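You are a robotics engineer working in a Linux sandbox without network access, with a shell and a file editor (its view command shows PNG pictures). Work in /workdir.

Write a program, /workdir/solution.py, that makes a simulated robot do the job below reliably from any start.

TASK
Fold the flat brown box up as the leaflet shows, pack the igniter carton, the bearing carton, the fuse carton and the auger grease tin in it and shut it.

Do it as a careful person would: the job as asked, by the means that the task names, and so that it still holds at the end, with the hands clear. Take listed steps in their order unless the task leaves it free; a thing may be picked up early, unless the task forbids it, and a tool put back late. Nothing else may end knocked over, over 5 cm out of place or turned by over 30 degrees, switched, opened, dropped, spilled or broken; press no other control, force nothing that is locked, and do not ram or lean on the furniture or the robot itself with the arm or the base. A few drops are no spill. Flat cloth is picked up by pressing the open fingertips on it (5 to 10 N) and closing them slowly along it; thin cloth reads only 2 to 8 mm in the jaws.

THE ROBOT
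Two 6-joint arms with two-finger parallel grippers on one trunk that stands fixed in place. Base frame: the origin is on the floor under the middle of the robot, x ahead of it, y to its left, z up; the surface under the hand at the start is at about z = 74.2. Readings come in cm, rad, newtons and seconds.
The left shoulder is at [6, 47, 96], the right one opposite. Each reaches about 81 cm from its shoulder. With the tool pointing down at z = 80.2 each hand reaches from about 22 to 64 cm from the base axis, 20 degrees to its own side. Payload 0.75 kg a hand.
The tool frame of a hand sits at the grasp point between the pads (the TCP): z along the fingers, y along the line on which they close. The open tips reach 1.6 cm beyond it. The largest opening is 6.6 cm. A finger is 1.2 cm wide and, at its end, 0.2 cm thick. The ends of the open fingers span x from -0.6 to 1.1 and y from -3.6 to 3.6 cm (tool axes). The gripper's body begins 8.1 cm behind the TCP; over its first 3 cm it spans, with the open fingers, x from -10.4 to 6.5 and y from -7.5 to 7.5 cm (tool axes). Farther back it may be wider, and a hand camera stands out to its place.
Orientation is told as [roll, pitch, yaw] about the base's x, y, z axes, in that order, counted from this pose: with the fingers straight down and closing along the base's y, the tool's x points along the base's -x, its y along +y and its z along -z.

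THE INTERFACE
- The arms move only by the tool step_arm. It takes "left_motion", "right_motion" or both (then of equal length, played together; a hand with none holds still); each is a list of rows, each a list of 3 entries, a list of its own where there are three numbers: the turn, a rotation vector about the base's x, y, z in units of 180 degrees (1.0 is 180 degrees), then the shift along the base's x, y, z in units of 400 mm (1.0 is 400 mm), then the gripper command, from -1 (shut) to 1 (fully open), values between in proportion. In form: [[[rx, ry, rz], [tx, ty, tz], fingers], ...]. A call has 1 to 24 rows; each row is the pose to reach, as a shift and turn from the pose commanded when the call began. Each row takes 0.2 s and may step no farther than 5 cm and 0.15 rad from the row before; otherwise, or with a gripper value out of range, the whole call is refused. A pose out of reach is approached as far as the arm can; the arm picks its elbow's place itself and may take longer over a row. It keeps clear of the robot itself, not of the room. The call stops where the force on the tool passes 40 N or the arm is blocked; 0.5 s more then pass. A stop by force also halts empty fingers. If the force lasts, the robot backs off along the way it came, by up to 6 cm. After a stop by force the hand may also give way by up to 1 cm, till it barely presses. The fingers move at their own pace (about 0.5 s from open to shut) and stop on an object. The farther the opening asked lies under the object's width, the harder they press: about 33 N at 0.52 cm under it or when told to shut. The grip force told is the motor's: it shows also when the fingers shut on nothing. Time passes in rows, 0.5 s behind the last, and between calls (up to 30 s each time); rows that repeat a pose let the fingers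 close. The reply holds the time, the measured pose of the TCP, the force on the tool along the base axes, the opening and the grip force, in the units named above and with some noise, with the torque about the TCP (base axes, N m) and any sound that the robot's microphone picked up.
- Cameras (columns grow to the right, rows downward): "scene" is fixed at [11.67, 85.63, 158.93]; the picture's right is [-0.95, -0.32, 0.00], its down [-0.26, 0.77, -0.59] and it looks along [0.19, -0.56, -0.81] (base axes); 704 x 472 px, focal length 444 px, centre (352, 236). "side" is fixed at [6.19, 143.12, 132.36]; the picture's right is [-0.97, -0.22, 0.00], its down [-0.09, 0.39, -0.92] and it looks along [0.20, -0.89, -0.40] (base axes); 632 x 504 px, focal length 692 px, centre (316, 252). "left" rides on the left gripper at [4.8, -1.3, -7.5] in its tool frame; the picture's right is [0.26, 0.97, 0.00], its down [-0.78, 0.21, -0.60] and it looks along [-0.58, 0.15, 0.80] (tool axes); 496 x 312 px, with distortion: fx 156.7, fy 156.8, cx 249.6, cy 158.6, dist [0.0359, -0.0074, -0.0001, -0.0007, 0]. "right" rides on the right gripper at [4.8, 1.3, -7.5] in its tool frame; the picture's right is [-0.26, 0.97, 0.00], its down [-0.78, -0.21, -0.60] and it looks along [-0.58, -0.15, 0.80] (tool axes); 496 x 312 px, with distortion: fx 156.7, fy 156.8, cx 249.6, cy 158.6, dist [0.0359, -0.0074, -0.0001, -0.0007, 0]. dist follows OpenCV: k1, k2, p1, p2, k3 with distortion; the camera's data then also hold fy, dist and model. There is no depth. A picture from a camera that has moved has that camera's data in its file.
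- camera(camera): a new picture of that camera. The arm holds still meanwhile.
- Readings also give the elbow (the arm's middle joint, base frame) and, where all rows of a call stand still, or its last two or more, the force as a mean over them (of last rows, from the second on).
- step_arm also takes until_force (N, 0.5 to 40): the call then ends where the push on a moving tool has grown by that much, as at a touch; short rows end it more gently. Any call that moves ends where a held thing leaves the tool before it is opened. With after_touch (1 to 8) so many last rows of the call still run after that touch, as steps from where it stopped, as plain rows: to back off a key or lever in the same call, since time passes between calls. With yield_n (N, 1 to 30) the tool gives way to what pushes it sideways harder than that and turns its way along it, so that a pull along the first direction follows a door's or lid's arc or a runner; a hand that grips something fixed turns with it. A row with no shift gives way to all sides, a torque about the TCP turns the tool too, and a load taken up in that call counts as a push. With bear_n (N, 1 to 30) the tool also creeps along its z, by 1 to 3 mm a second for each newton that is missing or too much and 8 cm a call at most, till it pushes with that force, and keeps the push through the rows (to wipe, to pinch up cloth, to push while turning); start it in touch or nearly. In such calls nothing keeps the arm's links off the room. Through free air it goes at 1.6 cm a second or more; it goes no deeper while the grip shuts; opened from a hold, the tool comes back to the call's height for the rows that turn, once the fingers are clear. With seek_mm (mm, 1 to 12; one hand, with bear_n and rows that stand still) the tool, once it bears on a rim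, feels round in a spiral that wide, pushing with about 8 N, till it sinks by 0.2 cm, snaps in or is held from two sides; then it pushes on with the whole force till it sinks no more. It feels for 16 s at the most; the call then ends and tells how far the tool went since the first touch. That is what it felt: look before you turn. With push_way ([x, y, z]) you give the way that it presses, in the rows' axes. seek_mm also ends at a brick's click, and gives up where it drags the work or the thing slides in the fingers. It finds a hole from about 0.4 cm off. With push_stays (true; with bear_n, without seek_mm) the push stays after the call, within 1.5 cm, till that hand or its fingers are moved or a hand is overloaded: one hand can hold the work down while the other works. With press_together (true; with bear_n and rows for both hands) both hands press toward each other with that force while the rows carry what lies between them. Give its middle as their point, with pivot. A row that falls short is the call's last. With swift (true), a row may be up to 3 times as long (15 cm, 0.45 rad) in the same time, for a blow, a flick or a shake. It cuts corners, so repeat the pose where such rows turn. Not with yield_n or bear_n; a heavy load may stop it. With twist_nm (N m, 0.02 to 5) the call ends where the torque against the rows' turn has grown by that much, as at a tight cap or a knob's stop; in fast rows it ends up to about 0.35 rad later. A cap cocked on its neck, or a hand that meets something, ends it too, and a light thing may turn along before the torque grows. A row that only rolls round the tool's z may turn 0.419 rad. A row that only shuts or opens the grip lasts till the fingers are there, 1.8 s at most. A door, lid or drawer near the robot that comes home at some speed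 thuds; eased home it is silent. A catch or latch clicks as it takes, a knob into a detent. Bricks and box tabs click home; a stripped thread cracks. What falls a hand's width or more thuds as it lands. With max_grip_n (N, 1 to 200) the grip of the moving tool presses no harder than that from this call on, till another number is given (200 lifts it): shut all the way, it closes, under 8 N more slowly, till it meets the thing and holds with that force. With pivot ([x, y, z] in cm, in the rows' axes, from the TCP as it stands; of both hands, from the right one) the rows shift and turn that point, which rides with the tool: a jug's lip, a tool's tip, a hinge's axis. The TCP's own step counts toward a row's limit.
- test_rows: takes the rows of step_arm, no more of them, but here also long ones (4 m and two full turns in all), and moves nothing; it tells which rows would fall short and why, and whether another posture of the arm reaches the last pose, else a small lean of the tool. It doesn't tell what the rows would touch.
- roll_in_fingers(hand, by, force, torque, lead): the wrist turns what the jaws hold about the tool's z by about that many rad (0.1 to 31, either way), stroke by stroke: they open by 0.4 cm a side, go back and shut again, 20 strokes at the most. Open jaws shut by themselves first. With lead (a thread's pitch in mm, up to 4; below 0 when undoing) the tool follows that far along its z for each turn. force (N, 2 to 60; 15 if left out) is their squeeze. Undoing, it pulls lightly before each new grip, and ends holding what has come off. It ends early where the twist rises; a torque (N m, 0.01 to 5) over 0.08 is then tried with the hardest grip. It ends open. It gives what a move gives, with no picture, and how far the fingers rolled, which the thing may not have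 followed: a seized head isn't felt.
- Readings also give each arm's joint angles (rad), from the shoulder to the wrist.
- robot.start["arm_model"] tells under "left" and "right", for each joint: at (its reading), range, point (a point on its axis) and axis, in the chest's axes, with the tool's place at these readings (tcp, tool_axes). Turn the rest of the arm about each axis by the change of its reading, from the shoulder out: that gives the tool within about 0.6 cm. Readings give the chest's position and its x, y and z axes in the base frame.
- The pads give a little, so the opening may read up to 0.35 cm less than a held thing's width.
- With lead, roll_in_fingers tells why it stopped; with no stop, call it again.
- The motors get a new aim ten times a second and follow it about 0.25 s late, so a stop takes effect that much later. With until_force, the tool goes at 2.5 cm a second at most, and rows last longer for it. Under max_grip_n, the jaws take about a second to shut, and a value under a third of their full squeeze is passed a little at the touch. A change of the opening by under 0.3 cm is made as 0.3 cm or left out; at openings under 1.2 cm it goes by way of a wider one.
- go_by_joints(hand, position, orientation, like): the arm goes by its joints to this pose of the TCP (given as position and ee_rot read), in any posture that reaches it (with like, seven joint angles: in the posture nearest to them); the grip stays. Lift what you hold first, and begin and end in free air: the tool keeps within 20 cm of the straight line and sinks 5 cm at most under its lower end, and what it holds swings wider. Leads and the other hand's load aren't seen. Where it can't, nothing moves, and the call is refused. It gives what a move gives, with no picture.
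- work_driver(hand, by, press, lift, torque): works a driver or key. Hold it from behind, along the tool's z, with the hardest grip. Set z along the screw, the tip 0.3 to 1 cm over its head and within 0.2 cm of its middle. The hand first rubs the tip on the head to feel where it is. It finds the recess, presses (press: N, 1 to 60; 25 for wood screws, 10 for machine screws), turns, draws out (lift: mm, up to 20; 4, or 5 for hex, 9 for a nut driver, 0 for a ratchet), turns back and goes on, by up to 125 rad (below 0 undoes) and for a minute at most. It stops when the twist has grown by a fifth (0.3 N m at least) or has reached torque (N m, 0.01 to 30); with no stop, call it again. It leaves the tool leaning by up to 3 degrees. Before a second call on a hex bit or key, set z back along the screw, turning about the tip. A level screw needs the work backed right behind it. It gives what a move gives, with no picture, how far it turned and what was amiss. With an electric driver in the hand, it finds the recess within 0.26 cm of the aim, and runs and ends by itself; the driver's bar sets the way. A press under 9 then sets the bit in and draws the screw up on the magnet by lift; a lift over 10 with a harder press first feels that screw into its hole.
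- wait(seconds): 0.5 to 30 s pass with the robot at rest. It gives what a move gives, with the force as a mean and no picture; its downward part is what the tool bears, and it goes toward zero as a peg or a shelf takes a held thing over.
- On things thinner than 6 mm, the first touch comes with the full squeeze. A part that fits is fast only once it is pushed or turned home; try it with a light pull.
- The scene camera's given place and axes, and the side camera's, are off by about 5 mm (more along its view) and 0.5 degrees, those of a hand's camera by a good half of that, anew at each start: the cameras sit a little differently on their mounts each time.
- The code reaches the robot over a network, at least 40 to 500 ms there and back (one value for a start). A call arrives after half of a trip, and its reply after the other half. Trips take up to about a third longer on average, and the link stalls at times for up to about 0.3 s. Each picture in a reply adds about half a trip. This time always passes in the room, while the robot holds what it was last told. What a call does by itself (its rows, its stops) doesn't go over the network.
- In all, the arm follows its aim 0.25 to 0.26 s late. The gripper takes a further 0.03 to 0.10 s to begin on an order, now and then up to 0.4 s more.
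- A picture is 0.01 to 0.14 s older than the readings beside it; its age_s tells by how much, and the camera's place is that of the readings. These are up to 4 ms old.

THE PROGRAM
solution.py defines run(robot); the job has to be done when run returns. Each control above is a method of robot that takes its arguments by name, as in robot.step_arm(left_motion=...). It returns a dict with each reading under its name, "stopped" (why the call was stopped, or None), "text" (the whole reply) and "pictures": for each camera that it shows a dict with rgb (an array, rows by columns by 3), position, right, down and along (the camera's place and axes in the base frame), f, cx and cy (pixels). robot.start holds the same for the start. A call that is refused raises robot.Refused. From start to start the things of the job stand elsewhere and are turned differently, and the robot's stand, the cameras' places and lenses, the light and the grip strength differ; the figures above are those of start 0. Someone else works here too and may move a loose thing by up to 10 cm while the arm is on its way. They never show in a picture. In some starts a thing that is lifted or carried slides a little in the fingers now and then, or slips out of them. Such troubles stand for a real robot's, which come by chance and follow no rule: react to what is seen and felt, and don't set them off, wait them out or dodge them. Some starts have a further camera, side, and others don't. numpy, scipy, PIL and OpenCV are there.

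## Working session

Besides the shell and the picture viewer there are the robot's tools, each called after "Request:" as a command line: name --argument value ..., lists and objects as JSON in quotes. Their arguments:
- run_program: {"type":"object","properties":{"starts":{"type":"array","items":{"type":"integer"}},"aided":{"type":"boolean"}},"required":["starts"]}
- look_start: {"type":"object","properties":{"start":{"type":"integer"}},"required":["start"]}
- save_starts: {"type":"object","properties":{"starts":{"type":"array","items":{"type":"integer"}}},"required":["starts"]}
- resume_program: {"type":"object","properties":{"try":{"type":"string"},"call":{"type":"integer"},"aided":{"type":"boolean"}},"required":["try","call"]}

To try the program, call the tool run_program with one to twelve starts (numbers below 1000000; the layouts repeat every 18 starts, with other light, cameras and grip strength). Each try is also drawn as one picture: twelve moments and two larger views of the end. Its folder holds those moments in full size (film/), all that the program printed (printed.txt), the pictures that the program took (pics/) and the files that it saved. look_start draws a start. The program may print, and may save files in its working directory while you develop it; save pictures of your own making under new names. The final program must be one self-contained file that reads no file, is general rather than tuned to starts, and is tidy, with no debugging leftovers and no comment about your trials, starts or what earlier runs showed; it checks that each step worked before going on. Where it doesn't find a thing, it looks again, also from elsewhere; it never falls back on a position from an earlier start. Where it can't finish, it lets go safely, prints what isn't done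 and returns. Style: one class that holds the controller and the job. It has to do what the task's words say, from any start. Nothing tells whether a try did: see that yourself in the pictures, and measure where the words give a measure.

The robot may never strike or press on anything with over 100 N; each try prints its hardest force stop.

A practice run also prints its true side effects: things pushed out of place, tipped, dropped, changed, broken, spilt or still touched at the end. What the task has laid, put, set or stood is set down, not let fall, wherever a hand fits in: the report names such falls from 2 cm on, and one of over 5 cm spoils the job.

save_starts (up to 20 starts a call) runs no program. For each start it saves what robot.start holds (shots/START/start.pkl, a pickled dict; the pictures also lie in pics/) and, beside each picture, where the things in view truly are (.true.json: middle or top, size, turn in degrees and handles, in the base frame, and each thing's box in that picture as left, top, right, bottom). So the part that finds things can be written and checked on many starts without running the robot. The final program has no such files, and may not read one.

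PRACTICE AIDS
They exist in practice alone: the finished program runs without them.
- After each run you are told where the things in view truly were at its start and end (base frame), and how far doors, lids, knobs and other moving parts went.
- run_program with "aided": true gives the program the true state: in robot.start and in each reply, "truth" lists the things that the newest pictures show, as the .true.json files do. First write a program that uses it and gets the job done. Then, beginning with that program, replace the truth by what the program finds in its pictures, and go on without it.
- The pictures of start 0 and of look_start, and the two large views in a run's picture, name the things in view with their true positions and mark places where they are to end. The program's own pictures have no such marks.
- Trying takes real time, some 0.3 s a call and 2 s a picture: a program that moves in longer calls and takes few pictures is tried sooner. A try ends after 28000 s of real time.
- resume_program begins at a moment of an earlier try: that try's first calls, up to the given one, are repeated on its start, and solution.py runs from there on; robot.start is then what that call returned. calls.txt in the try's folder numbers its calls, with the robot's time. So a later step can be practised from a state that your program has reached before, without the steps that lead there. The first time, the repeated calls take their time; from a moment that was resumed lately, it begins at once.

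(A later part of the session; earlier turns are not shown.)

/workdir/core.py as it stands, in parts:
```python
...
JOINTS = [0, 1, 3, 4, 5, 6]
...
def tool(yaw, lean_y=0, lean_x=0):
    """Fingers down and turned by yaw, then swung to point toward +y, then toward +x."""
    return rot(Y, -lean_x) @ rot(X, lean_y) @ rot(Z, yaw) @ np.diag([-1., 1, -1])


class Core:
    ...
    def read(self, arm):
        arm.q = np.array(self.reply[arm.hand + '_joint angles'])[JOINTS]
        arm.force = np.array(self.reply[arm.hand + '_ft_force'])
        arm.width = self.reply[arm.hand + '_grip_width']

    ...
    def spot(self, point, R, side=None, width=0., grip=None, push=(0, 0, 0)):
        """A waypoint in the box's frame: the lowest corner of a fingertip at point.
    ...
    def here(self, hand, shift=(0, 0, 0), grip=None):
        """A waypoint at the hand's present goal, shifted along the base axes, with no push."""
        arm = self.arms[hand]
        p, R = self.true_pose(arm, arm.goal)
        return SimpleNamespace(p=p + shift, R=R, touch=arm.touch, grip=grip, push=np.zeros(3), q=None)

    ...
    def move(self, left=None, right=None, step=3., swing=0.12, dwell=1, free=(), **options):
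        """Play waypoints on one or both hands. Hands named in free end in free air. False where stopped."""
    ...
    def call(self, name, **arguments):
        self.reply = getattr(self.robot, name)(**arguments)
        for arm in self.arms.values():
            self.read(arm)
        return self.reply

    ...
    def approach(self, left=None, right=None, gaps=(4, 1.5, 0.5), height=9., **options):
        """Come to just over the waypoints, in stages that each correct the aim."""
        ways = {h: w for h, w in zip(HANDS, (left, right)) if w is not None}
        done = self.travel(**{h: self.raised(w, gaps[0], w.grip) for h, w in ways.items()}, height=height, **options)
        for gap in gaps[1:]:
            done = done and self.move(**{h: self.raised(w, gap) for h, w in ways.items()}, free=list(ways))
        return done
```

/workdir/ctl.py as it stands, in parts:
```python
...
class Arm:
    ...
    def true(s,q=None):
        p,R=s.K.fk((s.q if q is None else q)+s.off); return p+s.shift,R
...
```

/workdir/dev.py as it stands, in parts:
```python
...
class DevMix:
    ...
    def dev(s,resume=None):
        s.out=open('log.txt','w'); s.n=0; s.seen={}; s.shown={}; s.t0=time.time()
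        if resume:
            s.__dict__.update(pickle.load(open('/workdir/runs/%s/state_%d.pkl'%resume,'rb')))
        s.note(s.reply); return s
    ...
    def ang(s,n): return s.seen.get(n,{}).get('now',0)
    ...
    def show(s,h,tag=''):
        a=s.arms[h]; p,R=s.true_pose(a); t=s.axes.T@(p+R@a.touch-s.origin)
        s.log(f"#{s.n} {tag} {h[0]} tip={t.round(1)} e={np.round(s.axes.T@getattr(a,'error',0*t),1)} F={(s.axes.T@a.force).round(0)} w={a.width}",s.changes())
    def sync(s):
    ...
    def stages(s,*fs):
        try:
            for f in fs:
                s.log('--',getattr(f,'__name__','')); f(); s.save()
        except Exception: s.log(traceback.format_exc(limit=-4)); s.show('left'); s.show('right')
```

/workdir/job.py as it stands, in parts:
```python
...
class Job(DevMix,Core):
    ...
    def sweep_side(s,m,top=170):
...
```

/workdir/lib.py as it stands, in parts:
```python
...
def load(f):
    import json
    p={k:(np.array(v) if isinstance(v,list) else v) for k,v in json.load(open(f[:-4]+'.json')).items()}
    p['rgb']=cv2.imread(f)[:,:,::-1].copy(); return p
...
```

```bash
cd /workdir && ls && cat core.py && cat dev.py && cat job.py && cat solution.py
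```

```text
__pycache__
cal0.py
core.py
ctl.py
dev.py
exp.py
fits.pkl
geo.py
job.py
lib.py
mont.py
pics
plot.py
runs
shots
solution.py
start0
summ.py
sysid.py
t.py
vis0.py
from types import SimpleNamespace

import cv2
import numpy as np

HANDS = ('left', 'right')
X, Y, Z = np.eye(3)
JOINTS = [0, 1, 3, 4, 5, 6]
STIFFNESS = np.array([180., 280, 280, 60, 110, 20])
OPEN = 6.6


def vec(*a):
    return np.array(a, float)


def unit(v):
    return np.asarray(v, float) / np.linalg.norm(v)


def turn(rotvec):
    return cv2.Rodrigues(np.asarray(rotvec, float))[0]


def rotvec(R):
    return cv2.Rodrigues(R)[0].ravel()


def rot(axis, degrees):
    return turn(unit(axis) * np.radians(degrees))


def cs(degrees):
    return np.cos(np.radians(degrees)), np.sin(np.radians(degrees))


def tool(yaw, lean_y=0, lean_x=0):
    """Fingers down and turned by yaw, then swung to point toward +y, then toward +x."""
    return rot(Y, -lean_x) @ rot(X, lean_y) @ rot(Z, yaw) @ np.diag([-1., 1, -1])


class Core:
    def __init__(self, robot):
        self.robot = robot
        self.reply = robot.start
        self.arms = {h: self.new_arm(h) for h in HANDS}
        self.origin, self.axes = vec(35, 10, 74.2), np.eye(3)

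    def log(self, *a):
        pass

    # ---------------------------------------------------------------- arm model
    def new_arm(self, hand):
        model = self.robot.start['arm_model'][hand]
        chest = np.array(self.robot.start['chest position'])
        u, _, vt = np.linalg.svd(np.array(model['tool_axes']).T)
        arm = SimpleNamespace(
            hand=hand, zero=np.array(model['at'])[JOINTS], limits=np.array(model['range'])[JOINTS],
            points=np.array(model['point'])[JOINTS] + chest, axes=np.array([unit(model['axis'][j]) for j in JOINTS]),
            tcp=np.array(model['tcp']) + chest, tool=u @ vt, offset=np.zeros(6), shift=np.zeros(3),
            slack=np.zeros(6), bias=np.zeros(6), push=np.zeros(3), touch=np.zeros(3), grip=OPEN,
            doubt=np.diag(np.r_[[.5] * 3, [.02] * 3, np.radians([.15, .5, .4, .2, .2, .2])] ** 2))
        self.read(arm)
        p, R = self.forward(arm, arm.q)[:2]
        arm.aim, arm.goal = (p + Z, R), arm.q
        return arm

    def read(self, arm):
        arm.q = np.array(self.reply[arm.hand + '_joint angles'])[JOINTS]
        arm.force = np.array(self.reply[arm.hand + '_ft_force'])
        arm.width = self.reply[arm.hand + '_grip_width']

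    def forward(self, arm, q):
        """Tool position, tool axes and Jacobian at these joint angles."""
        R, t, axes, points = np.eye(3), np.zeros(3), [], []
        for axis, point, angle in zip(arm.axes, arm.points, q - arm.zero):
            axes.append(R @ axis)
            points.append(R @ point + t)
            Q = turn(axis * angle)
            t, R = t + R @ (point - Q @ point), R @ Q
        p = R @ arm.tcp + t
        return p, R @ arm.tool, np.vstack([np.cross(axes, p - np.array(points)).T, np.array(axes).T])

    def inverse(self, arm, p, R, q):
        """Joint angles near q for a tool pose, and what is left of the error in cm."""
        weight = vec(1, 1, 1, 20, 20, 20)
        for _ in range(80):
            P, Q, J = self.forward(arm, q)
            error = weight * np.r_[p - P, rotvec(R @ Q.T)]
            if np.abs(error).max() < 2e-3:
                break
            J = J * weight[:, None]
            step = np.linalg.solve(J.T @ J + 0.05 * np.eye(6), J.T @ error)
            q = q + step * min(1, 0.3 / np.abs(step).max())
        return q, np.abs(error).max()

    def true_pose(self, arm, q=None):
        p, R, _ = self.forward(arm, (arm.q if q is None else q) + arm.offset)
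        return p + arm.shift, R

    def joints_for(self, arm, p, R, near=None):
        """Motor angles that put the real tool at a pose, or None where that is out of reach."""
        if near is None:
            wrist = p - 20 * R[:, 2] - arm.points[1]
            seed = vec(np.arctan2(wrist[1], wrist[0]) * np.sign(arm.axes[0, 2]), 0.5, 1.2, 0, 1.4, 0)
            twist = self.forward(arm, seed)[1].T @ R
            seed[5] = np.arctan2(twist[1, 0], twist[0, 0]) * np.sign(arm.axes[5] @ arm.tool[:, 2])
        else:
            seed = near + arm.offset
        q, error = self.inverse(arm, p - arm.shift, R, seed)
        q = q - arm.offset
        if near is None:
            q[5] = (q[5] + np.pi) % (2 * np.pi) - np.pi
        inside = np.all((q > arm.limits[:, 0] + 0.03) & (q < arm.limits[:, 1] - 0.03))
        self.last_q = q
        return q if inside and error < 0.05 and q[2] > 0.3 and q[4] > 0.12 else None

    def lag(self, arm, q):
        """How far the motors' aim has to lead the joints, for gravity and friction."""
        p, R, _ = self.forward(arm, q)
        out = [np.hypot(*(p - back * R[:, 2] - arm.points[1])[:2]) for back in (20, 11)]
        load = 2.75 * np.sin(q[1] + 0.197) + 0.043 * out[0] + 0.093 * out[1]
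        friction = vec(.15, .13 * load, .48, .18, .22, .17)
        return arm.bias + np.radians(vec(0, -.15 * load, -.3, 0, .1, 0) + arm.slack * friction)

    def learn(self, arm, moved):
        """Kalman update of the commanded pose and the joints' sag from a stop in free air."""
        aimed = self.inverse(arm, *arm.aim, arm.q)[0]
        _, R, J = self.forward(arm, aimed)
        J[3:] = R.T @ J[3:]
        H = np.hstack([-np.linalg.inv(J), np.eye(6)])
        noise = np.radians([.1, .25, .25, .2, .2, .2]) * np.where(moved, 1, [2, 6, 3, 2, 2, 2])
        P = arm.doubt + np.diag(np.r_[[.02] * 3, [.0005] * 3, np.radians([.05, .15, .15, .1, .1, .1])] ** 2)
        gain = P @ H.T @ np.linalg.inv(H @ P @ H.T + np.diag(noise ** 2))
        change = gain @ (aimed - arm.q - self.lag(arm, arm.q))
        arm.doubt = (np.eye(12) - gain @ H) @ P
        arm.aim = (arm.aim[0] + change[:3], arm.aim[1] @ turn(change[3:6]))
        arm.bias = arm.bias + change[6:]

    # ---------------------------------------------------------------- moving
    def spot(self, point, R, side=None, width=0., grip=None, push=(0, 0, 0)):
        """A waypoint in the box's frame: the lowest corner of a fingertip at point.

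        side names the finger by the direction in which it lies; push is the force it shall exert."""
        y = 0 if side is None else np.sign(R[:, 1] @ side) * width / 2
        touch = vec(-0.6 * np.clip(R[2, 0] * 10, -1, 1), y, 1.6)
        R = self.axes @ R
        return SimpleNamespace(p=self.origin + self.axes @ vec(*point) - R @ touch, R=R, touch=touch, grip=grip,
                               push=self.axes @ vec(*push), q=None)

    def here(self, hand, shift=(0, 0, 0), grip=None):
        """A waypoint at the hand's present goal, shifted along the base axes, with no push."""
        arm = self.arms[hand]
        p, R = self.true_pose(arm, arm.goal)
        return SimpleNamespace(p=p + shift, R=R, touch=arm.touch, grip=grip, push=np.zeros(3), q=None)

    def plan(self, ways, step, swing):
        """Joint angles, grip, push and contact point of each hand for each row."""
        rows = {h: [] for h in ways}
        state = {h: (self.arms[h].goal, self.arms[h].grip, self.arms[h].push, self.arms[h].touch) for h in ways}
        for i in range(max(map(len, ways.values()))):
            ends = {h: way[min(i, len(way) - 1)] for h, way in ways.items()}
            starts = {h: self.true_pose(self.arms[h], state[h][0]) for h in ways}
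            count = 1
            for h, end in ends.items():
                angle = np.linalg.norm(rotvec(end.R @ starts[h][1].T))
                if end.q is not None:
                    angle = max(angle, np.abs(end.q - state[h][0]).max())
                count = max(count, int(max(np.linalg.norm(end.p - starts[h][0]) / step, angle / swing)) + 1)
            for h, end in ends.items():
                (q0, grip, push, touch), (p, R) = state[h], starts[h]
                q, w = q0, rotvec(end.R @ R.T)
                for f in np.arange(1, count + 1) / count:
                    if end.q is not None:
                        q = q0 + f * (end.q - q0)
                    else:
                        Q = turn(w * f) @ R
                        tip = (1 - f) * (p + R @ end.touch) + f * (end.p + end.R @ end.touch)
                        q = self.joints_for(self.arms[h], tip - Q @ end.touch, Q, q)
                    if q is None:
                        raise RuntimeError(f'the {h} hand cannot reach {end.p.round(1)} {np.degrees(self.last_q).round()}')
                    rows[h].append((q, grip if end.grip is None else end.grip, push + f * (end.push - push), end.touch))
                state[h] = rows[h][-1]
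        return rows

    def aim_for(self, arm, q, grip, push, touch):
        arm.slack = np.clip(arm.slack + (q - arm.goal) / 0.002, -1, 1)
        arm.goal, arm.grip, arm.push, arm.touch = q, grip, push, touch
        _, R, J = self.forward(arm, q + arm.offset)
        torque = J.T @ np.r_[push, np.cross(R @ touch, push)] / 100
        return self.forward(arm, q + self.lag(arm, q) + torque / STIFFNESS)[:2] + (grip,)

    def move(self, left=None, right=None, step=3., swing=0.12, dwell=1, free=(), **options):
        """Play waypoints on one or both hands. Hands named in free end in free air. False where stopped."""
        ways = {h: w if isinstance(w, list) else [w] for h, w in zip(HANDS, (left, right)) if w is not None}
        plan = self.plan(ways, step, swing)
        arms = [self.arms[h] for h in ways]
        before = [arm.q for arm in arms]
        aims = [[self.aim_for(arm, *row) for row in plan[arm.hand] + plan[arm.hand][-1:] * dwell] for arm in arms]
        rows, last = [], [arm.aim for arm in arms]
        for row in zip(*aims):
            gaps = [(b[0] - a[0], rotvec(b[1] @ a[1].T)) for a, b in zip(last, row)]
            count = 1 + int(max(max(np.linalg.norm(d) / 4.9, np.linalg.norm(w) / 0.147) for d, w in gaps))
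            for f in np.arange(1, count + 1) / count:
                rows.append([(a[0] + f * d, turn(f * w) @ a[1], b[2]) for a, b, (d, w) in zip(last, row, gaps)])
            last = row
        for first in range(0, len(rows), 24):
            batch = rows[first:first + 24]
            motions = {arm.hand + '_motion': [[(rotvec(R @ arm.aim[1].T) / np.pi).tolist(), ((p - arm.aim[0]) / 40).tolist(),
                                               float(np.clip(grip / 3.3 - 1, -1, 1))] for p, R, grip in column]
                       for arm, column in zip(arms, zip(*batch))}
            self.call('step_arm', **motions, **options)
            for arm, (p, R, _) in zip(arms, batch[-1]):
                arm.aim = (p, R)
            if self.reply['stopped'] or 'out of reach' in self.reply['text']:
                for arm in arms:
                    arm.aim, arm.goal, arm.push = self.forward(arm, arm.q)[:2], arm.q, np.zeros(3)
                    arm.doubt[:6, :6] += np.diag([1.] * 3 + [.001] * 3)
                return False
        for arm, q in zip(arms, before):
            arm.error = self.true_pose(arm)[0] - self.true_pose(arm, arm.goal)[0]
            if arm.hand in free:
                self.learn(arm, (np.abs(arm.slack) > 0.99) & ((arm.q - q) * arm.slack > 0.004))
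                arm.goal = arm.q
        return True

    def call(self, name, **arguments):
        self.reply = getattr(self.robot, name)(**arguments)
        for arm in self.arms.values():
            self.read(arm)
        return self.reply

    def raised(self, way, rise, grip=None):
        return SimpleNamespace(**{**vars(way), 'p': way.p + rise * Z, 'push': np.zeros(3), 'grip': grip, 'q': None})

    def travel(self, left=None, right=None, height=9., **options):
        """Rise till the fingertips are height over the table, swing over and sink to the waypoints."""
        ways = {}
        for hand, way in zip(HANDS, (left, right)):
            if way is not None:
                now, level = self.here(hand), self.origin[2] + height + 1.6
                over = self.raised(way, max(0, level - way.p[2]), way.grip)
                over.q = self.joints_for(self.arms[hand], over.p, over.R)
                if over.q is None:
                    raise RuntimeError(f'the {hand} hand cannot reach {over.p.round(1)} {np.degrees(self.last_q).round()}')
                ways[hand] = [self.raised(now, max(0, level - now.p[2])), over, way]
        return self.move(**ways, step=4, free=list(ways), **options)

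    def approach(self, left=None, right=None, gaps=(4, 1.5, 0.5), height=9., **options):
        """Come to just over the waypoints, in stages that each correct the aim."""
        ways = {h: w for h, w in zip(HANDS, (left, right)) if w is not None}
        done = self.travel(**{h: self.raised(w, gaps[0], w.grip) for h, w in ways.items()}, height=height, **options)
        for gap in gaps[1:]:
            done = done and self.move(**{h: self.raised(w, gap) for h, w in ways.items()}, free=list(ways))
        return done
import pickle,time,traceback
from core import *
np.set_printoptions(precision=2,suppress=True,linewidth=200)
CAL4={'left':([-1.26,-0.71,0.93,1.8,-1.01,-4.62],[-0.49,-0.13,-0.09]),'right':([1.64,0.18,0.12,-4.77,-0.06,2.65],[-0.02,0.3,-0.37])}
class DevMix:
    strict=True
    def dev(s,resume=None):
        s.out=open('log.txt','w'); s.n=0; s.seen={}; s.shown={}; s.t0=time.time()
        if resume:
            s.__dict__.update(pickle.load(open('/workdir/runs/%s/state_%d.pkl'%resume,'rb')))
        s.note(s.reply); return s
    def save(s,tag=''):
        pickle.dump({k:v for k,v in s.__dict__.items() if k not in('robot','out','reply','t0','shown')},open('state_%d.pkl'%s.n,'wb')); s.log('== saved',s.n,tag,'clock',s.reply['clock'],'real',round(time.time()-s.t0))
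    def log(s,*a): print(*a,file=s.out,flush=True)
    def note(s,r):
        for t in r.get('truth',[]): s.seen[t['name'].replace('flat brown box ','').replace('flat brown box','box')]=t
    def call(s,name,**k):
        r=super().call(name,**k); s.n+=1; s.note(r)
        extra=[l for l in r['text'].split('\n') if l and not l.startswith(("stops so","left_",'right_','chest','clock','left joints','right joints','picture','camera'))]
        if extra and name!='camera': s.log('   >>',s.n,' | '.join(extra)[:200])
        if s.strict and (r['stopped'] or 'out of reach' in r['text']): raise RuntimeError('stopped')
        return r
    def ang(s,n): return s.seen.get(n,{}).get('now',0)
    def changes(s):
        o=[]
        for n,t in sorted(s.seen.items()):
            if 'now' in t:
                k=''.join(w[0] for w in n.split()).upper(); v=round(t['now'])
                if s.shown.get(k,0)!=v: o.append(f'{k}={v}'); s.shown[k]=v
        t=s.seen.get('box')
        if t:
            v=(*t['centre'],t['yaw'],t['tilt']); p=s.shown.get('box')
            if p is None or np.abs(np.subtract(v,p)).max()>0.25: o.append('box=%g,%g,%g/%g/%g'%v); s.shown['box']=v
        return ' '.join(o)
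    def show(s,h,tag=''):
        a=s.arms[h]; p,R=s.true_pose(a); t=s.axes.T@(p+R@a.touch-s.origin)
        s.log(f"#{s.n} {tag} {h[0]} tip={t.round(1)} e={np.round(s.axes.T@getattr(a,'error',0*t),1)} F={(s.axes.T@a.force).round(0)} w={a.width}",s.changes())
    def sync(s):
        T={t['name'].replace('flat brown box ','').replace('flat brown box','box'):t for t in s.reply['truth']}
        if 'box' not in T: s.call('camera',camera='scene'); s.call('camera',camera='side'); T=s.seen
        s.origin=vec(*T['box']['centre'][:2],74.2); yaw=T['box']['yaw']
        for n,f in(('front wall',lambda a:np.arctan2(-a[1],-a[0])),('back wall',lambda a:np.arctan2(a[1],a[0]))):
            if n in T:
                y=np.degrees(f(T[n]['axis']))
                if abs(y-yaw)<1: yaw=(y+yaw)/2
                break
        s.axes=rot(Z,yaw)
    def cal4(s):
        for h,(o,sh) in CAL4.items(): s.arms[h].offset=np.radians(o); s.arms[h].shift=vec(*sh)
    def stages(s,*fs):
        try:
            for f in fs:
                s.log('--',getattr(f,'__name__','')); f(); s.save()
        except Exception: s.log(traceback.format_exc(limit=-4)); s.show('left'); s.show('right')
from dev import *
class Job(DevMix,Core):
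    def drag(s,x,y,yaw):
        def hands(push,z=.3): return dict(left=s.spot((0,8,z),tool(-90,-25),grip=0,push=(0,0,-push)),right=s.spot((0,-8,z),tool(90,25),grip=0,push=(0,0,-push)))
        s.approach(**hands(0)); s.move(**hands(6))
        d=vec(x,y,74.2)-s.origin; s.origin=s.origin+d+unit(d)*1.0; s.axes=rot(Z,yaw); s.move(**hands(6),step=1); s.move(**hands(0,4)); s.sync(); s.show('left','drag')
    def start_side(s,m):
        n='right side' if m>0 else 'left side'; inward=vec(-m,0,0); lean=25 if m>0 else 22
        def pa(t,w,z=.3,grip=None,P=0): return s.spot((m*9,6.5,z),tool(90,0,m*t),inward,w,grip,(0,0,-P))
        def pb(t,w,z=.3,grip=None,P=0): return s.spot((m*9,-5,z),tool(90,lean,m*t),inward,w,grip,(0,0,-P))
        for tr in range(3):
            s.approach(left=pa(-2.5,OPEN,grip=OPEN),right=pb(-1.5,OPEN,1.5,grip=OPEN))
            s.move(left=pa(-2.5,OPEN,P=20)); s.move(left=pa(-2.5,6.05,grip=0,P=20),max_grip_n=9,dwell=5); w=s.arms['left'].width
            s.move(left=pa(5,w,P=20),swing=0.05); s.show('left','lift')
            if s.ang(n)>4:
                s.move(right=pb(-1.5,OPEN,P=20)); s.move(right=pb(-1.5,5.9,grip=0,P=20),max_grip_n=14,dwell=5); w=s.arms['right'].width
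                s.move(left=pa(5,OPEN,grip=OPEN,P=20),dwell=2); s.show('right','A open'); w=s.arms['right'].width
                if s.ang(n)>4: break
            s.move(left=pa(0,OPEN,3),right=pb(0,OPEN,3)); s.sync()
        else: raise RuntimeError('no lift')
        s.move(left=[pa(0,OPEN,.5),pa(0,OPEN,8),s.spot((0,14,10),tool(90))])
        s.move(right=pb(45,w,P=20),swing=0.06); s.show('right','45')
        s.move(right=pb(45,OPEN,grip=OPEN,P=8),dwell=2); s.move(right=[pb(0,OPEN,.5),pb(0,OPEN,8)]); s.sync(); s.show('right','rel')
    def sweep_side(s,m,top=170):
        n='right side' if m>0 else 'left side'
        def hold(P): return s.spot((0,4,.3),tool(-90,-35,m*10),grip=0,push=(0,0,-P))
        def push(a,r=4.0,F=0):
            c,si=cs(a); return s.spot((m*(10.15+r*c+.35*si),-3,.15+r*si-.15*c),tool(90,22,-m*8),grip=0,push=(-m*F*si,0,F*c))
        a=s.ang(n); c,si=cs(a)
        first=s.spot((m*(10.15+4.93*c+1.4),-3,max(.6,4.93*si-1.3)),tool(90,22,-m*8),grip=0)
        s.approach(left=hold(0),right=first,max_grip_n=200); s.move(left=hold(20)); s.sync()
        s.move(right=[first,s.spot((m*(10.15+4.93*c+.5),-3,max(.6,4.93*si-1.3)),tool(90,22,-m*8))],step=.5); s.show('right','edge')
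        a0=a+5
        for a in list(range(70,top,25))+[top]:
            s.move(right=[push(x,4.3,4) for x in np.linspace(a0,a,5)],step=.7); s.show('right',a); a0=a
        s.call('wait',seconds=3)
        s.move(right=[push(top,4.3),push(top-30,5),push(120,7),push(90,8)]); s.show('right','rel')
        s.move(left=s.here('left',(0,0,3))); s.sync()
    def platform(s):
        a=s.arms['right']; s.travel(right=s.spot((-2,-5,10),tool(90)))
        for yaw,lean in((90,0),(90,22),(-90,0)):
          for x in (27,26,25,24,23,22):
            R=tool(yaw,lean); p=vec(x,0,74.5)-1.6*R[:,2]
            r=s.robot.test_rows(right_motion=[[(rotvec(R@a.aim[1].T)/np.pi).tolist(),((p+[0,0,8]-a.aim[0])/40).tolist(),1],[(rotvec(R@a.aim[1].T)/np.pi).tolist(),((p-a.aim[0])/40).tolist(),1]]); s.n+=1
            s.log(yaw,lean,x,r['text'][:200].replace('\n',' '))
import sys; sys.path.insert(0,'/workdir')
from job import *
def run(robot):
    s=Job(robot).dev(); s.cal4(); s.sync()
    s.stages(lambda:s.drag(32.3,7,3),lambda:s.start_side(1),lambda:s.sweep_side(1),s.platform)
```

Request:
run_program --starts '[4]' --aided true

```text
start 4: the program ran to its end; ended at 46 s after 20 calls; force stops 0; side effects: none; picture: runs/019_start4/film.png
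truly, at the start (base frame, cm): flat brown box middle [36.3, 9.4, 74.3], turned 3.0 degrees; igniter carton middle [39.6, -16.9, 75.3], turned -72.0 degrees; flat brown box inside top [36.3, 9.5, 74.5], turned 3.0 degrees; bearing carton middle [51.0, -24.7, 75.2], turned 140.0 degrees; fuse carton middle [36.7, -28.7, 75.2], turned -78.0 degrees; auger grease tin middle [53.1, -12.3, 75.3], turned -42.0 degrees; flat brown box front wall middle [37.0, -2.2, 74.3], turned to -0.0 degrees (shut 90.0, open 0.0); flat brown box left side middle [23.7, 8.6, 74.3], turned to 0.0 degrees (shut 90.0, open 0.0); flat brown box wall top middle [37.2, -5.0, 74.3], turned to -0.0 degrees (shut 90.0, open 0.0); flat brown box left front ear middle [24.5, -3.1, 74.3], turned to -0.0 degrees (shut 90.0, open 0.0); flat brown box back wall middle [35.7, 21.0, 74.3], turned to -0.0 degrees (shut 90.0, open 0.0); flat brown box right side middle [48.9, 10.1, 74.3], turned to 0.0 degrees (shut 90.0, open 0.0); flat brown box inner wall middle [37.4, -7.8, 74.3], turned to 0.0 degrees (shut 90.0, open 0.0); flat brown box right front ear middle [49.6, -1.6, 74.3], turned to -0.0 degrees (shut 90.0, open 0.0); flat brown box left back ear middle [23.1, 20.2, 74.3], turned to 0.0 degrees (shut 90.0, open 0.0); flat brown box right back ear middle [48.2, 21.7, 74.3], turned to 0.0 degrees (shut 90.0, open 0.0)
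truly, at the end (base frame, cm): flat brown box middle [33.2, 7.7, 74.4], turned 4.0 degrees; igniter carton middle [38.9, -17.7, 75.3], turned -62.0 degrees; flat brown box inside top [33.2, 7.9, 74.5], turned 4.0 degrees; bearing carton middle [51.0, -24.7, 75.2], turned 140.0 degrees; fuse carton middle [36.7, -28.7, 75.2], turned -78.0 degrees; auger grease tin middle [53.1, -12.3, 75.3], turned -42.0 degrees; flat brown box right side middle [45.6, 8.6, 75.3], turned to 23.3 degrees (shut 90.0, open 0.0); flat brown box right front ear middle [46.4, -3.1, 75.3], turned to -0.0 degrees (shut 90.0, open 0.0); flat brown box back wall middle [32.4, 19.3, 74.4], turned to -0.0 degrees (shut 90.0, open 0.0); flat brown box lid middle [31.6, 30.4, 74.3], turned to 0.0 degrees (shut 90.0, open 0.0); flat brown box right back ear middle [44.8, 20.1, 75.3], turned to 0.0 degrees (shut 90.0, open 0.0); flat brown box left back ear middle [19.8, 18.4, 74.4], turned to 0.0 degrees (shut 90.0, open 0.0); flat brown box front wall middle [34.0, -3.9, 74.4], turned to 0.1 degrees (shut 90.0, open 0.0); flat brown box wall top middle [34.2, -6.7, 74.4], turned to 0.0 degrees (shut 90.0, open 0.0); flat brown box right lid wing middle [43.2, 31.5, 74.4], turned to 0.0 degrees (shut 90.0, open 0.0); flat brown box left lid wing middle [20.0, 29.9, 74.3], turned to -0.0 degrees (shut 90.0, open 0.0)
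truly, parts that move: flat brown box front wall turns from 90 (shut) to 0 (open) degrees: -0 at the start, -0 to 0.1 on the way, 0.1 at the end; flat brown box left side turns from 90 (shut) to 0 (open) degrees: 0 at the start, 0 to 0 on the way, 0 at the end; flat brown box wall top turns from 90 (shut) to 0 (open) degrees: -0 at the start, -0 to 0.1 on the way, 0 at the end; flat brown box left front ear turns from 90 (shut) to 0 (open) degrees: -0 at the start, -0 to -0 on the way, 0 at the end; flat brown box back wall turns from 90 (shut) to 0 (open) degrees: -0 at the start, -0 to 1.4 on the way, -0 at the end; flat brown box right side turns from 90 (shut) to 0 (open) degrees: 0 at the start, 0 to 53.8 on the way, 23.3 at the end; flat brown box inner wall turns from 90 (shut) to 0 (open) degrees: 0 at the start, 0 to 0 on the way, 0 at the end; flat brown box right front ear turns from 90 (shut) to 0 (open) degrees: -0 at the start, -0 to -0 on the way, -0 at the end
```

```bash
cd /workdir && cat $(ls -d runs/* | tail -1)/log.txt
```

```text
-- <lambda>
#6 drag l tip=[-2.3  7.5  4.1] e=[-0.2  0.4  0.1] F=[ 1. -2. -3.] w=0.0 box=33.5,7.5,74.4/4/0
== saved 6  clock 12.9 real 11
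-- <lambda>
#13 lift l tip=[9.1 6.5 0.4] e=[0.1 0.  0.1] F=[ 8. -7.  9.] w=5.75 RS=9
#16 A open r tip=[ 9.  -5.5  0. ] e=[-0.2 -0.3 -0.2] F=[8. 5. 6.] w=4.59 box=32.7,7.2,74.3/5/0
#18 45 r tip=[ 8.9 -5.4  0.3] e=[-0.  -0.5 -0.1] F=[-3. -4. 16.] w=4.3 RS=54 box=32.7,7.3,74.3/3/0
#20 rel r tip=[ 9.4 -5.3  8.1] e=[ 0.2 -0.1  0.2] F=[-1. -0. -2.] w=6.59 RS=23 box=33.2,7.7,74.4/4/0
== saved 20  clock 45.7 real 44
-- <lambda>
Traceback (most recent call last):
  File "solution.py", line 5, in <lambda>
    s.stages(lambda:s.drag(32.3,7,3),lambda:s.start_side(1),lambda:s.sweep_side(1),s.platform)
                                                                   ~~~~~~~~~~~~^^^
  File "/workdir/job.py", line 31, in sweep_side
    s.approach(left=hold(0),right=first,max_grip_n=200); s.move(left=hold(20)); s.sync()
    ~~~~~~~~~~^^^^^^^^^^^^^^^^^^^^^^^^^^^^^^^^^^^^^^^^^
  File "/workdir/core.py", line 252, in approach
    done = self.travel(**{h: self.raised(w, gaps[0], w.grip) for h, w in ways.items()}, height=height, **options)
  File "/workdir/core.py", line 245, in travel
    raise RuntimeError(f'the {hand} hand cannot reach {over.p.round(1)} {np.degrees(self.last_q).round()}')
RuntimeError: the right hand cannot reach [49.7  5.8 84.8] [ 42.  78.  -0.  25.  93. -48.]

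#20  l tip=[ 0.1 13.8  9.9] e=[-0.1 -0.  -0.1] F=[ 2. -1. -1.] w=6.57 
#20  r tip=[ 9.4 -5.3  8.1] e=[ 0.2 -0.1  0.2] F=[-1. -0. -2.] w=6.59 
```

```bash
cd /workdir && python3 - <<'E'
import re
s=open('job.py').read()
a=s.index('    def sweep_side'); b=s.index('    def platform')
s=s[:a]+'''    def sweep_side(s,m,top=170):
        n='right side' if m>0 else 'left side'; out=vec(m,0,0)
        def hold(P): return s.spot((0,5,.3),tool(-90,-35,0),grip=0,push=(0,0,-P))
        def at(x,z,F=(0,0,0)): return s.spot((m*x,-3,z),tool(90,24,0),out,OPEN,OPEN,F)
        def push(a,F=0):
            c,si=cs(a); r=np.interp(a,[80,120],[4.93,4.0]); drop=np.interp(a,[80,120],[1.0,0])
            return at(10.15+r*c+.15*si,.15+r*si-.15*c-drop,(-m*F*si,0,F*c))
        a=s.ang(n); c,si=cs(a)
        first=at(10.15+4.93*c+1.0,max(.6,4.93*si-1.0))
        s.approach(left=hold(0),right=first,max_grip_n=200); s.move(left=hold(20)); s.sync()
        s.move(right=[first,push(a,4)],step=.5); s.show('right','edge')
        a0=a
        for a in list(range(45,top,25))+[top]:
            s.move(right=[push(x,5) for x in np.linspace(a0,a,5)],step=.7); s.show('right',a); a0=a
        s.call('wait',seconds=3)
        s.move(right=[push(top),push(top-30),push(120),at(13,7)]); s.show('right','rel')
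        s.move(left=s.here('left',(0,0,3))); s.sync()
'''+s[b:]
open('job.py','w').write(s)
E
cat > solution.py <<'E'
import sys; sys.path.insert(0,'/workdir')
from job import *
def run(robot):
    s=Job(robot).dev(('019_start4',20)); s.sync()
    s.stages(lambda:s.sweep_side(1),s.platform)
E
cat runs/019_start4/calls.txt | tail -3
```

```text
18 40.6 s step_arm
19 42.3 s step_arm
20 45.7 s step_arm
```

Request:
resume_program --try "019_start4" --call 20 --aided true

```text
start 4: the program ran to its end; ended at 56 s after 3 calls; force stops 0; side effects: none; picture: runs/020_start4/film.png
truly, at the start (base frame, cm): flat brown box middle [36.3, 9.4, 74.3], turned 3.0 degrees; igniter carton middle [39.6, -16.9, 75.3], turned -72.0 degrees; flat brown box inside top [36.3, 9.5, 74.5], turned 3.0 degrees; bearing carton middle [51.0, -24.7, 75.2], turned 140.0 degrees; fuse carton middle [36.7, -28.7, 75.2], turned -78.0 degrees; auger grease tin middle [53.1, -12.3, 75.3], turned -42.0 degrees; flat brown box front wall middle [37.0, -2.2, 74.3], turned to -0.0 degrees (shut 90.0, open 0.0); flat brown box left side middle [23.7, 8.6, 74.3], turned to 0.0 degrees (shut 90.0, open 0.0); flat brown box wall top middle [37.2, -5.0, 74.3], turned to -0.0 degrees (shut 90.0, open 0.0); flat brown box left front ear middle [24.5, -3.1, 74.3], turned to -0.0 degrees (shut 90.0, open 0.0); flat brown box back wall middle [35.7, 21.0, 74.3], turned to -0.0 degrees (shut 90.0, open 0.0); flat brown box right side middle [48.9, 10.1, 74.3], turned to 0.0 degrees (shut 90.0, open 0.0); flat brown box inner wall middle [37.4, -7.8, 74.3], turned to 0.0 degrees (shut 90.0, open 0.0); flat brown box right front ear middle [49.6, -1.6, 74.3], turned to -0.0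 degrees (shut 90.0, open 0.0); flat brown box left back ear middle [23.1, 20.2, 74.3], turned to 0.0 degrees (shut 90.0, open 0.0); flat brown box right back ear middle [48.2, 21.7, 74.3], turned to 0.0 degrees (shut 90.0, open 0.0)
truly, at the end (base frame, cm): flat brown box middle [33.2, 7.7, 74.4], turned 4.0 degrees; igniter carton middle [38.9, -17.7, 75.3], turned -62.0 degrees; flat brown box inside top [33.2, 7.9, 74.5], turned 4.0 degrees; bearing carton middle [51.0, -24.7, 75.2], turned 140.0 degrees; fuse carton middle [36.7, -28.7, 75.2], turned -78.0 degrees; auger grease tin middle [53.1, -12.3, 75.3], turned -42.0 degrees; flat brown box right side middle [45.6, 8.6, 75.3], turned to 23.3 degrees (shut 90.0, open 0.0); flat brown box back wall middle [32.4, 19.3, 74.4], turned to -0.0 degrees (shut 90.0, open 0.0); flat brown box right front ear middle [46.4, -3.1, 75.3], turned to -0.0 degrees (shut 90.0, open 0.0); flat brown box right back ear middle [44.8, 20.1, 75.3], turned to 0.0 degrees (shut 90.0, open 0.0); flat brown box left side middle [20.6, 6.9, 74.4], turned to 0.0 degrees (shut 90.0, open 0.0); flat brown box left back ear middle [19.8, 18.4, 74.4], turned to 0.0 degrees (shut 90.0, open 0.0); flat brown box front wall middle [34.0, -3.9, 74.4], turned to 0.1 degrees (shut 90.0, open 0.0); flat brown box wall top middle [34.2, -6.7, 74.4], turned to 0.0 degrees (shut 90.0, open 0.0); flat brown box lid middle [31.6, 30.4, 74.3], turned to 0.0 degrees (shut 90.0, open 0.0); flat brown box inner wall middle [34.4, -9.4, 74.4], turned to -0.0 degrees (shut 90.0, open 0.0)
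truly, parts that move: flat brown box front wall turns from 90 (shut) to 0 (open) degrees: -0 at the start, -0 to 0.1 on the way, 0.1 at the end; flat brown box left side turns from 90 (shut) to 0 (open) degrees: 0 at the start, 0 to 0 on the way, 0 at the end; flat brown box wall top turns from 90 (shut) to 0 (open) degrees: -0 at the start, -0 to 0.1 on the way, 0 at the end; flat brown box left front ear turns from 90 (shut) to 0 (open) degrees: -0 at the start, -0 to -0 on the way, 0 at the end; flat brown box back wall turns from 90 (shut) to 0 (open) degrees: -0 at the start, -0 to 1.4 on the way, -0 at the end; flat brown box right side turns from 90 (shut) to 0 (open) degrees: 0 at the start, 0 to 53.8 on the way, 23.3 at the end; flat brown box inner wall turns from 90 (shut) to 0 (open) degrees: 0 at the start, 0 to 0 on the way, -0 at the end; flat brown box right front ear turns from 90 (shut) to 0 (open) degrees: -0 at the start, -0 to -0 on the way, -0 at the end
```

```bash
cd /workdir && cat $(ls -d runs/* | tail -1)/log.txt
```

```text
-- <lambda>
Traceback (most recent call last):
  File "/workdir/job.py", line 33, in sweep_side
    s.approach(left=hold(0),right=first,max_grip_n=200); s.move(left=hold(20)); s.sync()
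    ~~~~~~~~~~^^^^^^^^^^^^^^^^^^^^^^^^^^^^^^^^^^^^^^^^^
  File "/workdir/core.py", line 254, in approach
    done = done and self.move(**{h: self.raised(w, gap) for h, w in ways.items()}, free=list(ways))
                    ~~~~~~~~~^^^^^^^^^^^^^^^^^^^^^^^^^^^^^^^^^^^^^^^^^^^^^^^^^^^^^^^^^^^^^^^^^^^^^^
  File "/workdir/core.py", line 196, in move
    plan = self.plan(ways, step, swing)
  File "/workdir/core.py", line 181, in plan
    raise RuntimeError(f'the {h} hand cannot reach {end.p.round(1)} {np.degrees(self.last_q).round()}')
RuntimeError: the right hand cannot reach [45.8  5.5 77.4] [ 46.  69.  30.  24.  65. -55.]

#23  l tip=[0.  5.  1.9] e=[ 0.  -0.   0.1] F=[-1.  2.  2.] w=0.0 RS=23 box=33.2,7.7,74.4/4/0
#23  r tip=[15.4 -3.1  1.4] e=[-0.2 -0.1 -1. ] F=[-5. -5.  2.] w=6.59 
```

```bash
cd /workdir && cat > dry.py <<'E'
"""Dry run of solution.py on a purely kinematic stand-in: catches reach and Python errors."""
import sys,pickle,os,copy
sys.path.insert(0,'/workdir')
import dev
from dev import *
class Fake:
    class Refused(Exception): pass
    def __init__(f,n):
        f.start=pickle.load(open(f'/workdir/shots/{n}/start.pkl','rb')); f.start.setdefault('truth',[]); f.job=None; f.t=0; f.cmd={}
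        import json,glob
        T={}
        for p in sorted(glob.glob(f'/workdir/shots/{n}/pics/*.true.json')):
            j=json.load(open(p)); j=j if isinstance(j,list) else j.get('things',j)
            for t in j: T[t['name']]=t
        f.start['truth']=list(T.values()); f.minq={}
    def rep(f):
        r=dict(f.start); r['pictures']={}; r['text']=''; r['stopped']=None; r['clock']=round(f.t,1); r['truth']=[]
        for h,a in f.job.arms.items():
            q=np.zeros(7); q[JOINTS]=a.goal; r[h+'_joint angles']=q.tolist(); r[h+'_grip_width']=max(a.grip,0.) if a.grip>0 or not f.hold else f.hold
        return r
    hold=0
    def step_arm(f,**k):
        f.t+=.5+.2*max(len(v) for n,v in k.items() if n.endswith('motion')); f.hold=4.5 if k.get('max_grip_n',200)<100 else 0
        return f.rep()
    def wait(f,seconds): f.t+=seconds; return f.rep()
    def camera(f,camera): 
        r=f.rep(); r['pictures']={camera:f.start['pictures'].get(camera)}; return r
    def test_rows(f,**k): return f.rep()
f=Fake(int(sys.argv[1]) if len(sys.argv)>1 else 4)
od=DevMix.dev
def d(s,resume=None):
    f.job=s; s.dry=True; od(s,resume); s.out=sys.stdout; s.lim={}
    if resume: s.reply=f.rep()
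    return s
DevMix.dev=d; DevMix.save=lambda s,tag='':print('== ok, clock',round(f.t),{h:'j2<%d j3>%d j5>%d |j4|<%d |j6|<%d'%tuple(v) for h,v in s.lim.items()},s.lim.clear() or '')
DevMix.sync=lambda s:None; DevMix.show=lambda s,*a:None; Core.learn=lambda *a:None
oa=DevMix.ang; DevMix.ang=lambda s,n:max(oa(s,n),getattr(s,'expect',23))
of=Core.aim_for
def af(s,arm,q,*a):
    d=np.degrees(q); v=s.lim.get(arm.hand,[-99,999,999,0,0]); s.lim[arm.hand]=[max(v[0],d[1]),min(v[1],d[2]),min(v[2],d[4]),max(v[3],abs(d[3])),max(v[4],abs(d[5]))]
    return of(s,arm,q,*a)
Core.aim_for=af
os.makedirs('/tmp/dry',exist_ok=True); os.chdir('/tmp/dry')
import solution; solution.run(f)
E
sed -i 's/s.spot((m\*x,-3,z),tool(90,24,0),out/s.spot((m*x,-4.5,z),tool(90,28,m*np.interp(x,[10,15],[0,5])),out/' job.py; python3 dry.py | cut -c1-250 | head -20
```

```text
-- <lambda>
== ok, clock 29 {'left': 'j2<30 j3>111 j5>25 |j4|<82 |j6|<141', 'right': 'j2<59 j3>41 j5>38 |j4|<34 |j6|<65'} 
-- platform
90 0 27 
90 0 26 
90 0 25 
90 0 24 
90 0 23 
90 0 22 
90 22 27 
90 22 26 
90 22 25 
90 22 24 
90 22 23 
90 22 22 
-90 0 27 
-90 0 26 
-90 0 25 
-90 0 24 
-90 0 23 
```

Request:
resume_program --try "019_start4" --call 20 --aided true

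```text
start 4: the program ran to its end; ended at 90 s after 34 calls; force stops 0; side effects: none; picture: runs/021_start4/film.png
truly, at the start (base frame, cm): flat brown box middle [36.3, 9.4, 74.3], turned 3.0 degrees; igniter carton middle [39.6, -16.9, 75.3], turned -72.0 degrees; flat brown box inside top [36.3, 9.5, 74.5], turned 3.0 degrees; bearing carton middle [51.0, -24.7, 75.2], turned 140.0 degrees; fuse carton middle [36.7, -28.7, 75.2], turned -78.0 degrees; auger grease tin middle [53.1, -12.3, 75.3], turned -42.0 degrees; flat brown box front wall middle [37.0, -2.2, 74.3], turned to -0.0 degrees (shut 90.0, open 0.0); flat brown box left side middle [23.7, 8.6, 74.3], turned to 0.0 degrees (shut 90.0, open 0.0); flat brown box wall top middle [37.2, -5.0, 74.3], turned to -0.0 degrees (shut 90.0, open 0.0); flat brown box left front ear middle [24.5, -3.1, 74.3], turned to -0.0 degrees (shut 90.0, open 0.0); flat brown box back wall middle [35.7, 21.0, 74.3], turned to -0.0 degrees (shut 90.0, open 0.0); flat brown box right side middle [48.9, 10.1, 74.3], turned to 0.0 degrees (shut 90.0, open 0.0); flat brown box inner wall middle [37.4, -7.8, 74.3], turned to 0.0 degrees (shut 90.0, open 0.0); flat brown box right front ear middle [49.6, -1.6, 74.3], turned to -0.0 degrees (shut 90.0, open 0.0); flat brown box left back ear middle [23.1, 20.2, 74.3], turned to 0.0 degrees (shut 90.0, open 0.0); flat brown box right back ear middle [48.2, 21.7, 74.3], turned to 0.0 degrees (shut 90.0, open 0.0)
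truly, at the end (base frame, cm): flat brown box middle [33.1, 7.7, 74.4], turned 4.0 degrees; igniter carton middle [38.9, -17.7, 75.3], turned -62.0 degrees; flat brown box inside top [33.0, 7.9, 74.5], turned 4.0 degrees; bearing carton middle [51.0, -24.7, 75.2], turned 140.0 degrees; fuse carton middle [36.7, -28.7, 75.2], turned -78.0 degrees; auger grease tin middle [53.1, -12.3, 75.3], turned -42.0 degrees; flat brown box back wall middle [32.3, 19.3, 74.4], turned to 0.0 degrees (shut 90.0, open 0.0); flat brown box right side middle [45.4, 8.5, 75.3], turned to 23.3 degrees (shut 90.0, open 0.0); flat brown box right back ear middle [44.6, 20.1, 75.3], turned to 0.0 degrees (shut 90.0, open 0.0); flat brown box left side middle [20.5, 6.8, 74.4], turned to 0.0 degrees (shut 90.0, open 0.0); flat brown box front wall middle [33.9, -3.9, 74.4], turned to 0.1 degrees (shut 90.0, open 0.0); flat brown box left back ear middle [19.7, 18.4, 74.4], turned to 0.0 degrees (shut 90.0, open 0.0); flat brown box wall top middle [34.0, -6.7, 74.4], turned to 0.0 degrees (shut 90.0, open 0.0); flat brown box inner wall middle [34.2, -9.4, 74.4], turned to -0.0 degrees (shut 90.0, open 0.0); flat brown box lid middle [31.5, 30.4, 74.4], turned to -0.0 degrees (shut 90.0, open 0.0); flat brown box left front ear middle [21.3, -4.9, 74.4], turned to 0.0 degrees (shut 90.0, open 0.0)
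truly, parts that move: flat brown box front wall turns from 90 (shut) to 0 (open) degrees: -0 at the start, -0 to 0.1 on the way, 0.1 at the end; flat brown box left side turns from 90 (shut) to 0 (open) degrees: 0 at the start, 0 to 0 on the way, 0 at the end; flat brown box wall top turns from 90 (shut) to 0 (open) degrees: -0 at the start, -0 to -0 on the way, 0 at the end; flat brown box left front ear turns from 90 (shut) to 0 (open) degrees: -0 at the start, -0 to -0 on the way, 0 at the end; flat brown box back wall turns from 90 (shut) to 0 (open) degrees: -0 at the start, -0 to -0 on the way, 0 at the end; flat brown box right side turns from 90 (shut) to 0 (open) degrees: 0 at the start, 0 to 23.3 on the way, 23.3 at the end; flat brown box inner wall turns from 90 (shut) to 0 (open) degrees: 0 at the start, 0 to 0 on the way, -0 at the end; flat brown box right front ear turns from 90 (shut) to 0 (open) degrees: -0 at the start, -0 to -0 on the way, -0 at the end
```

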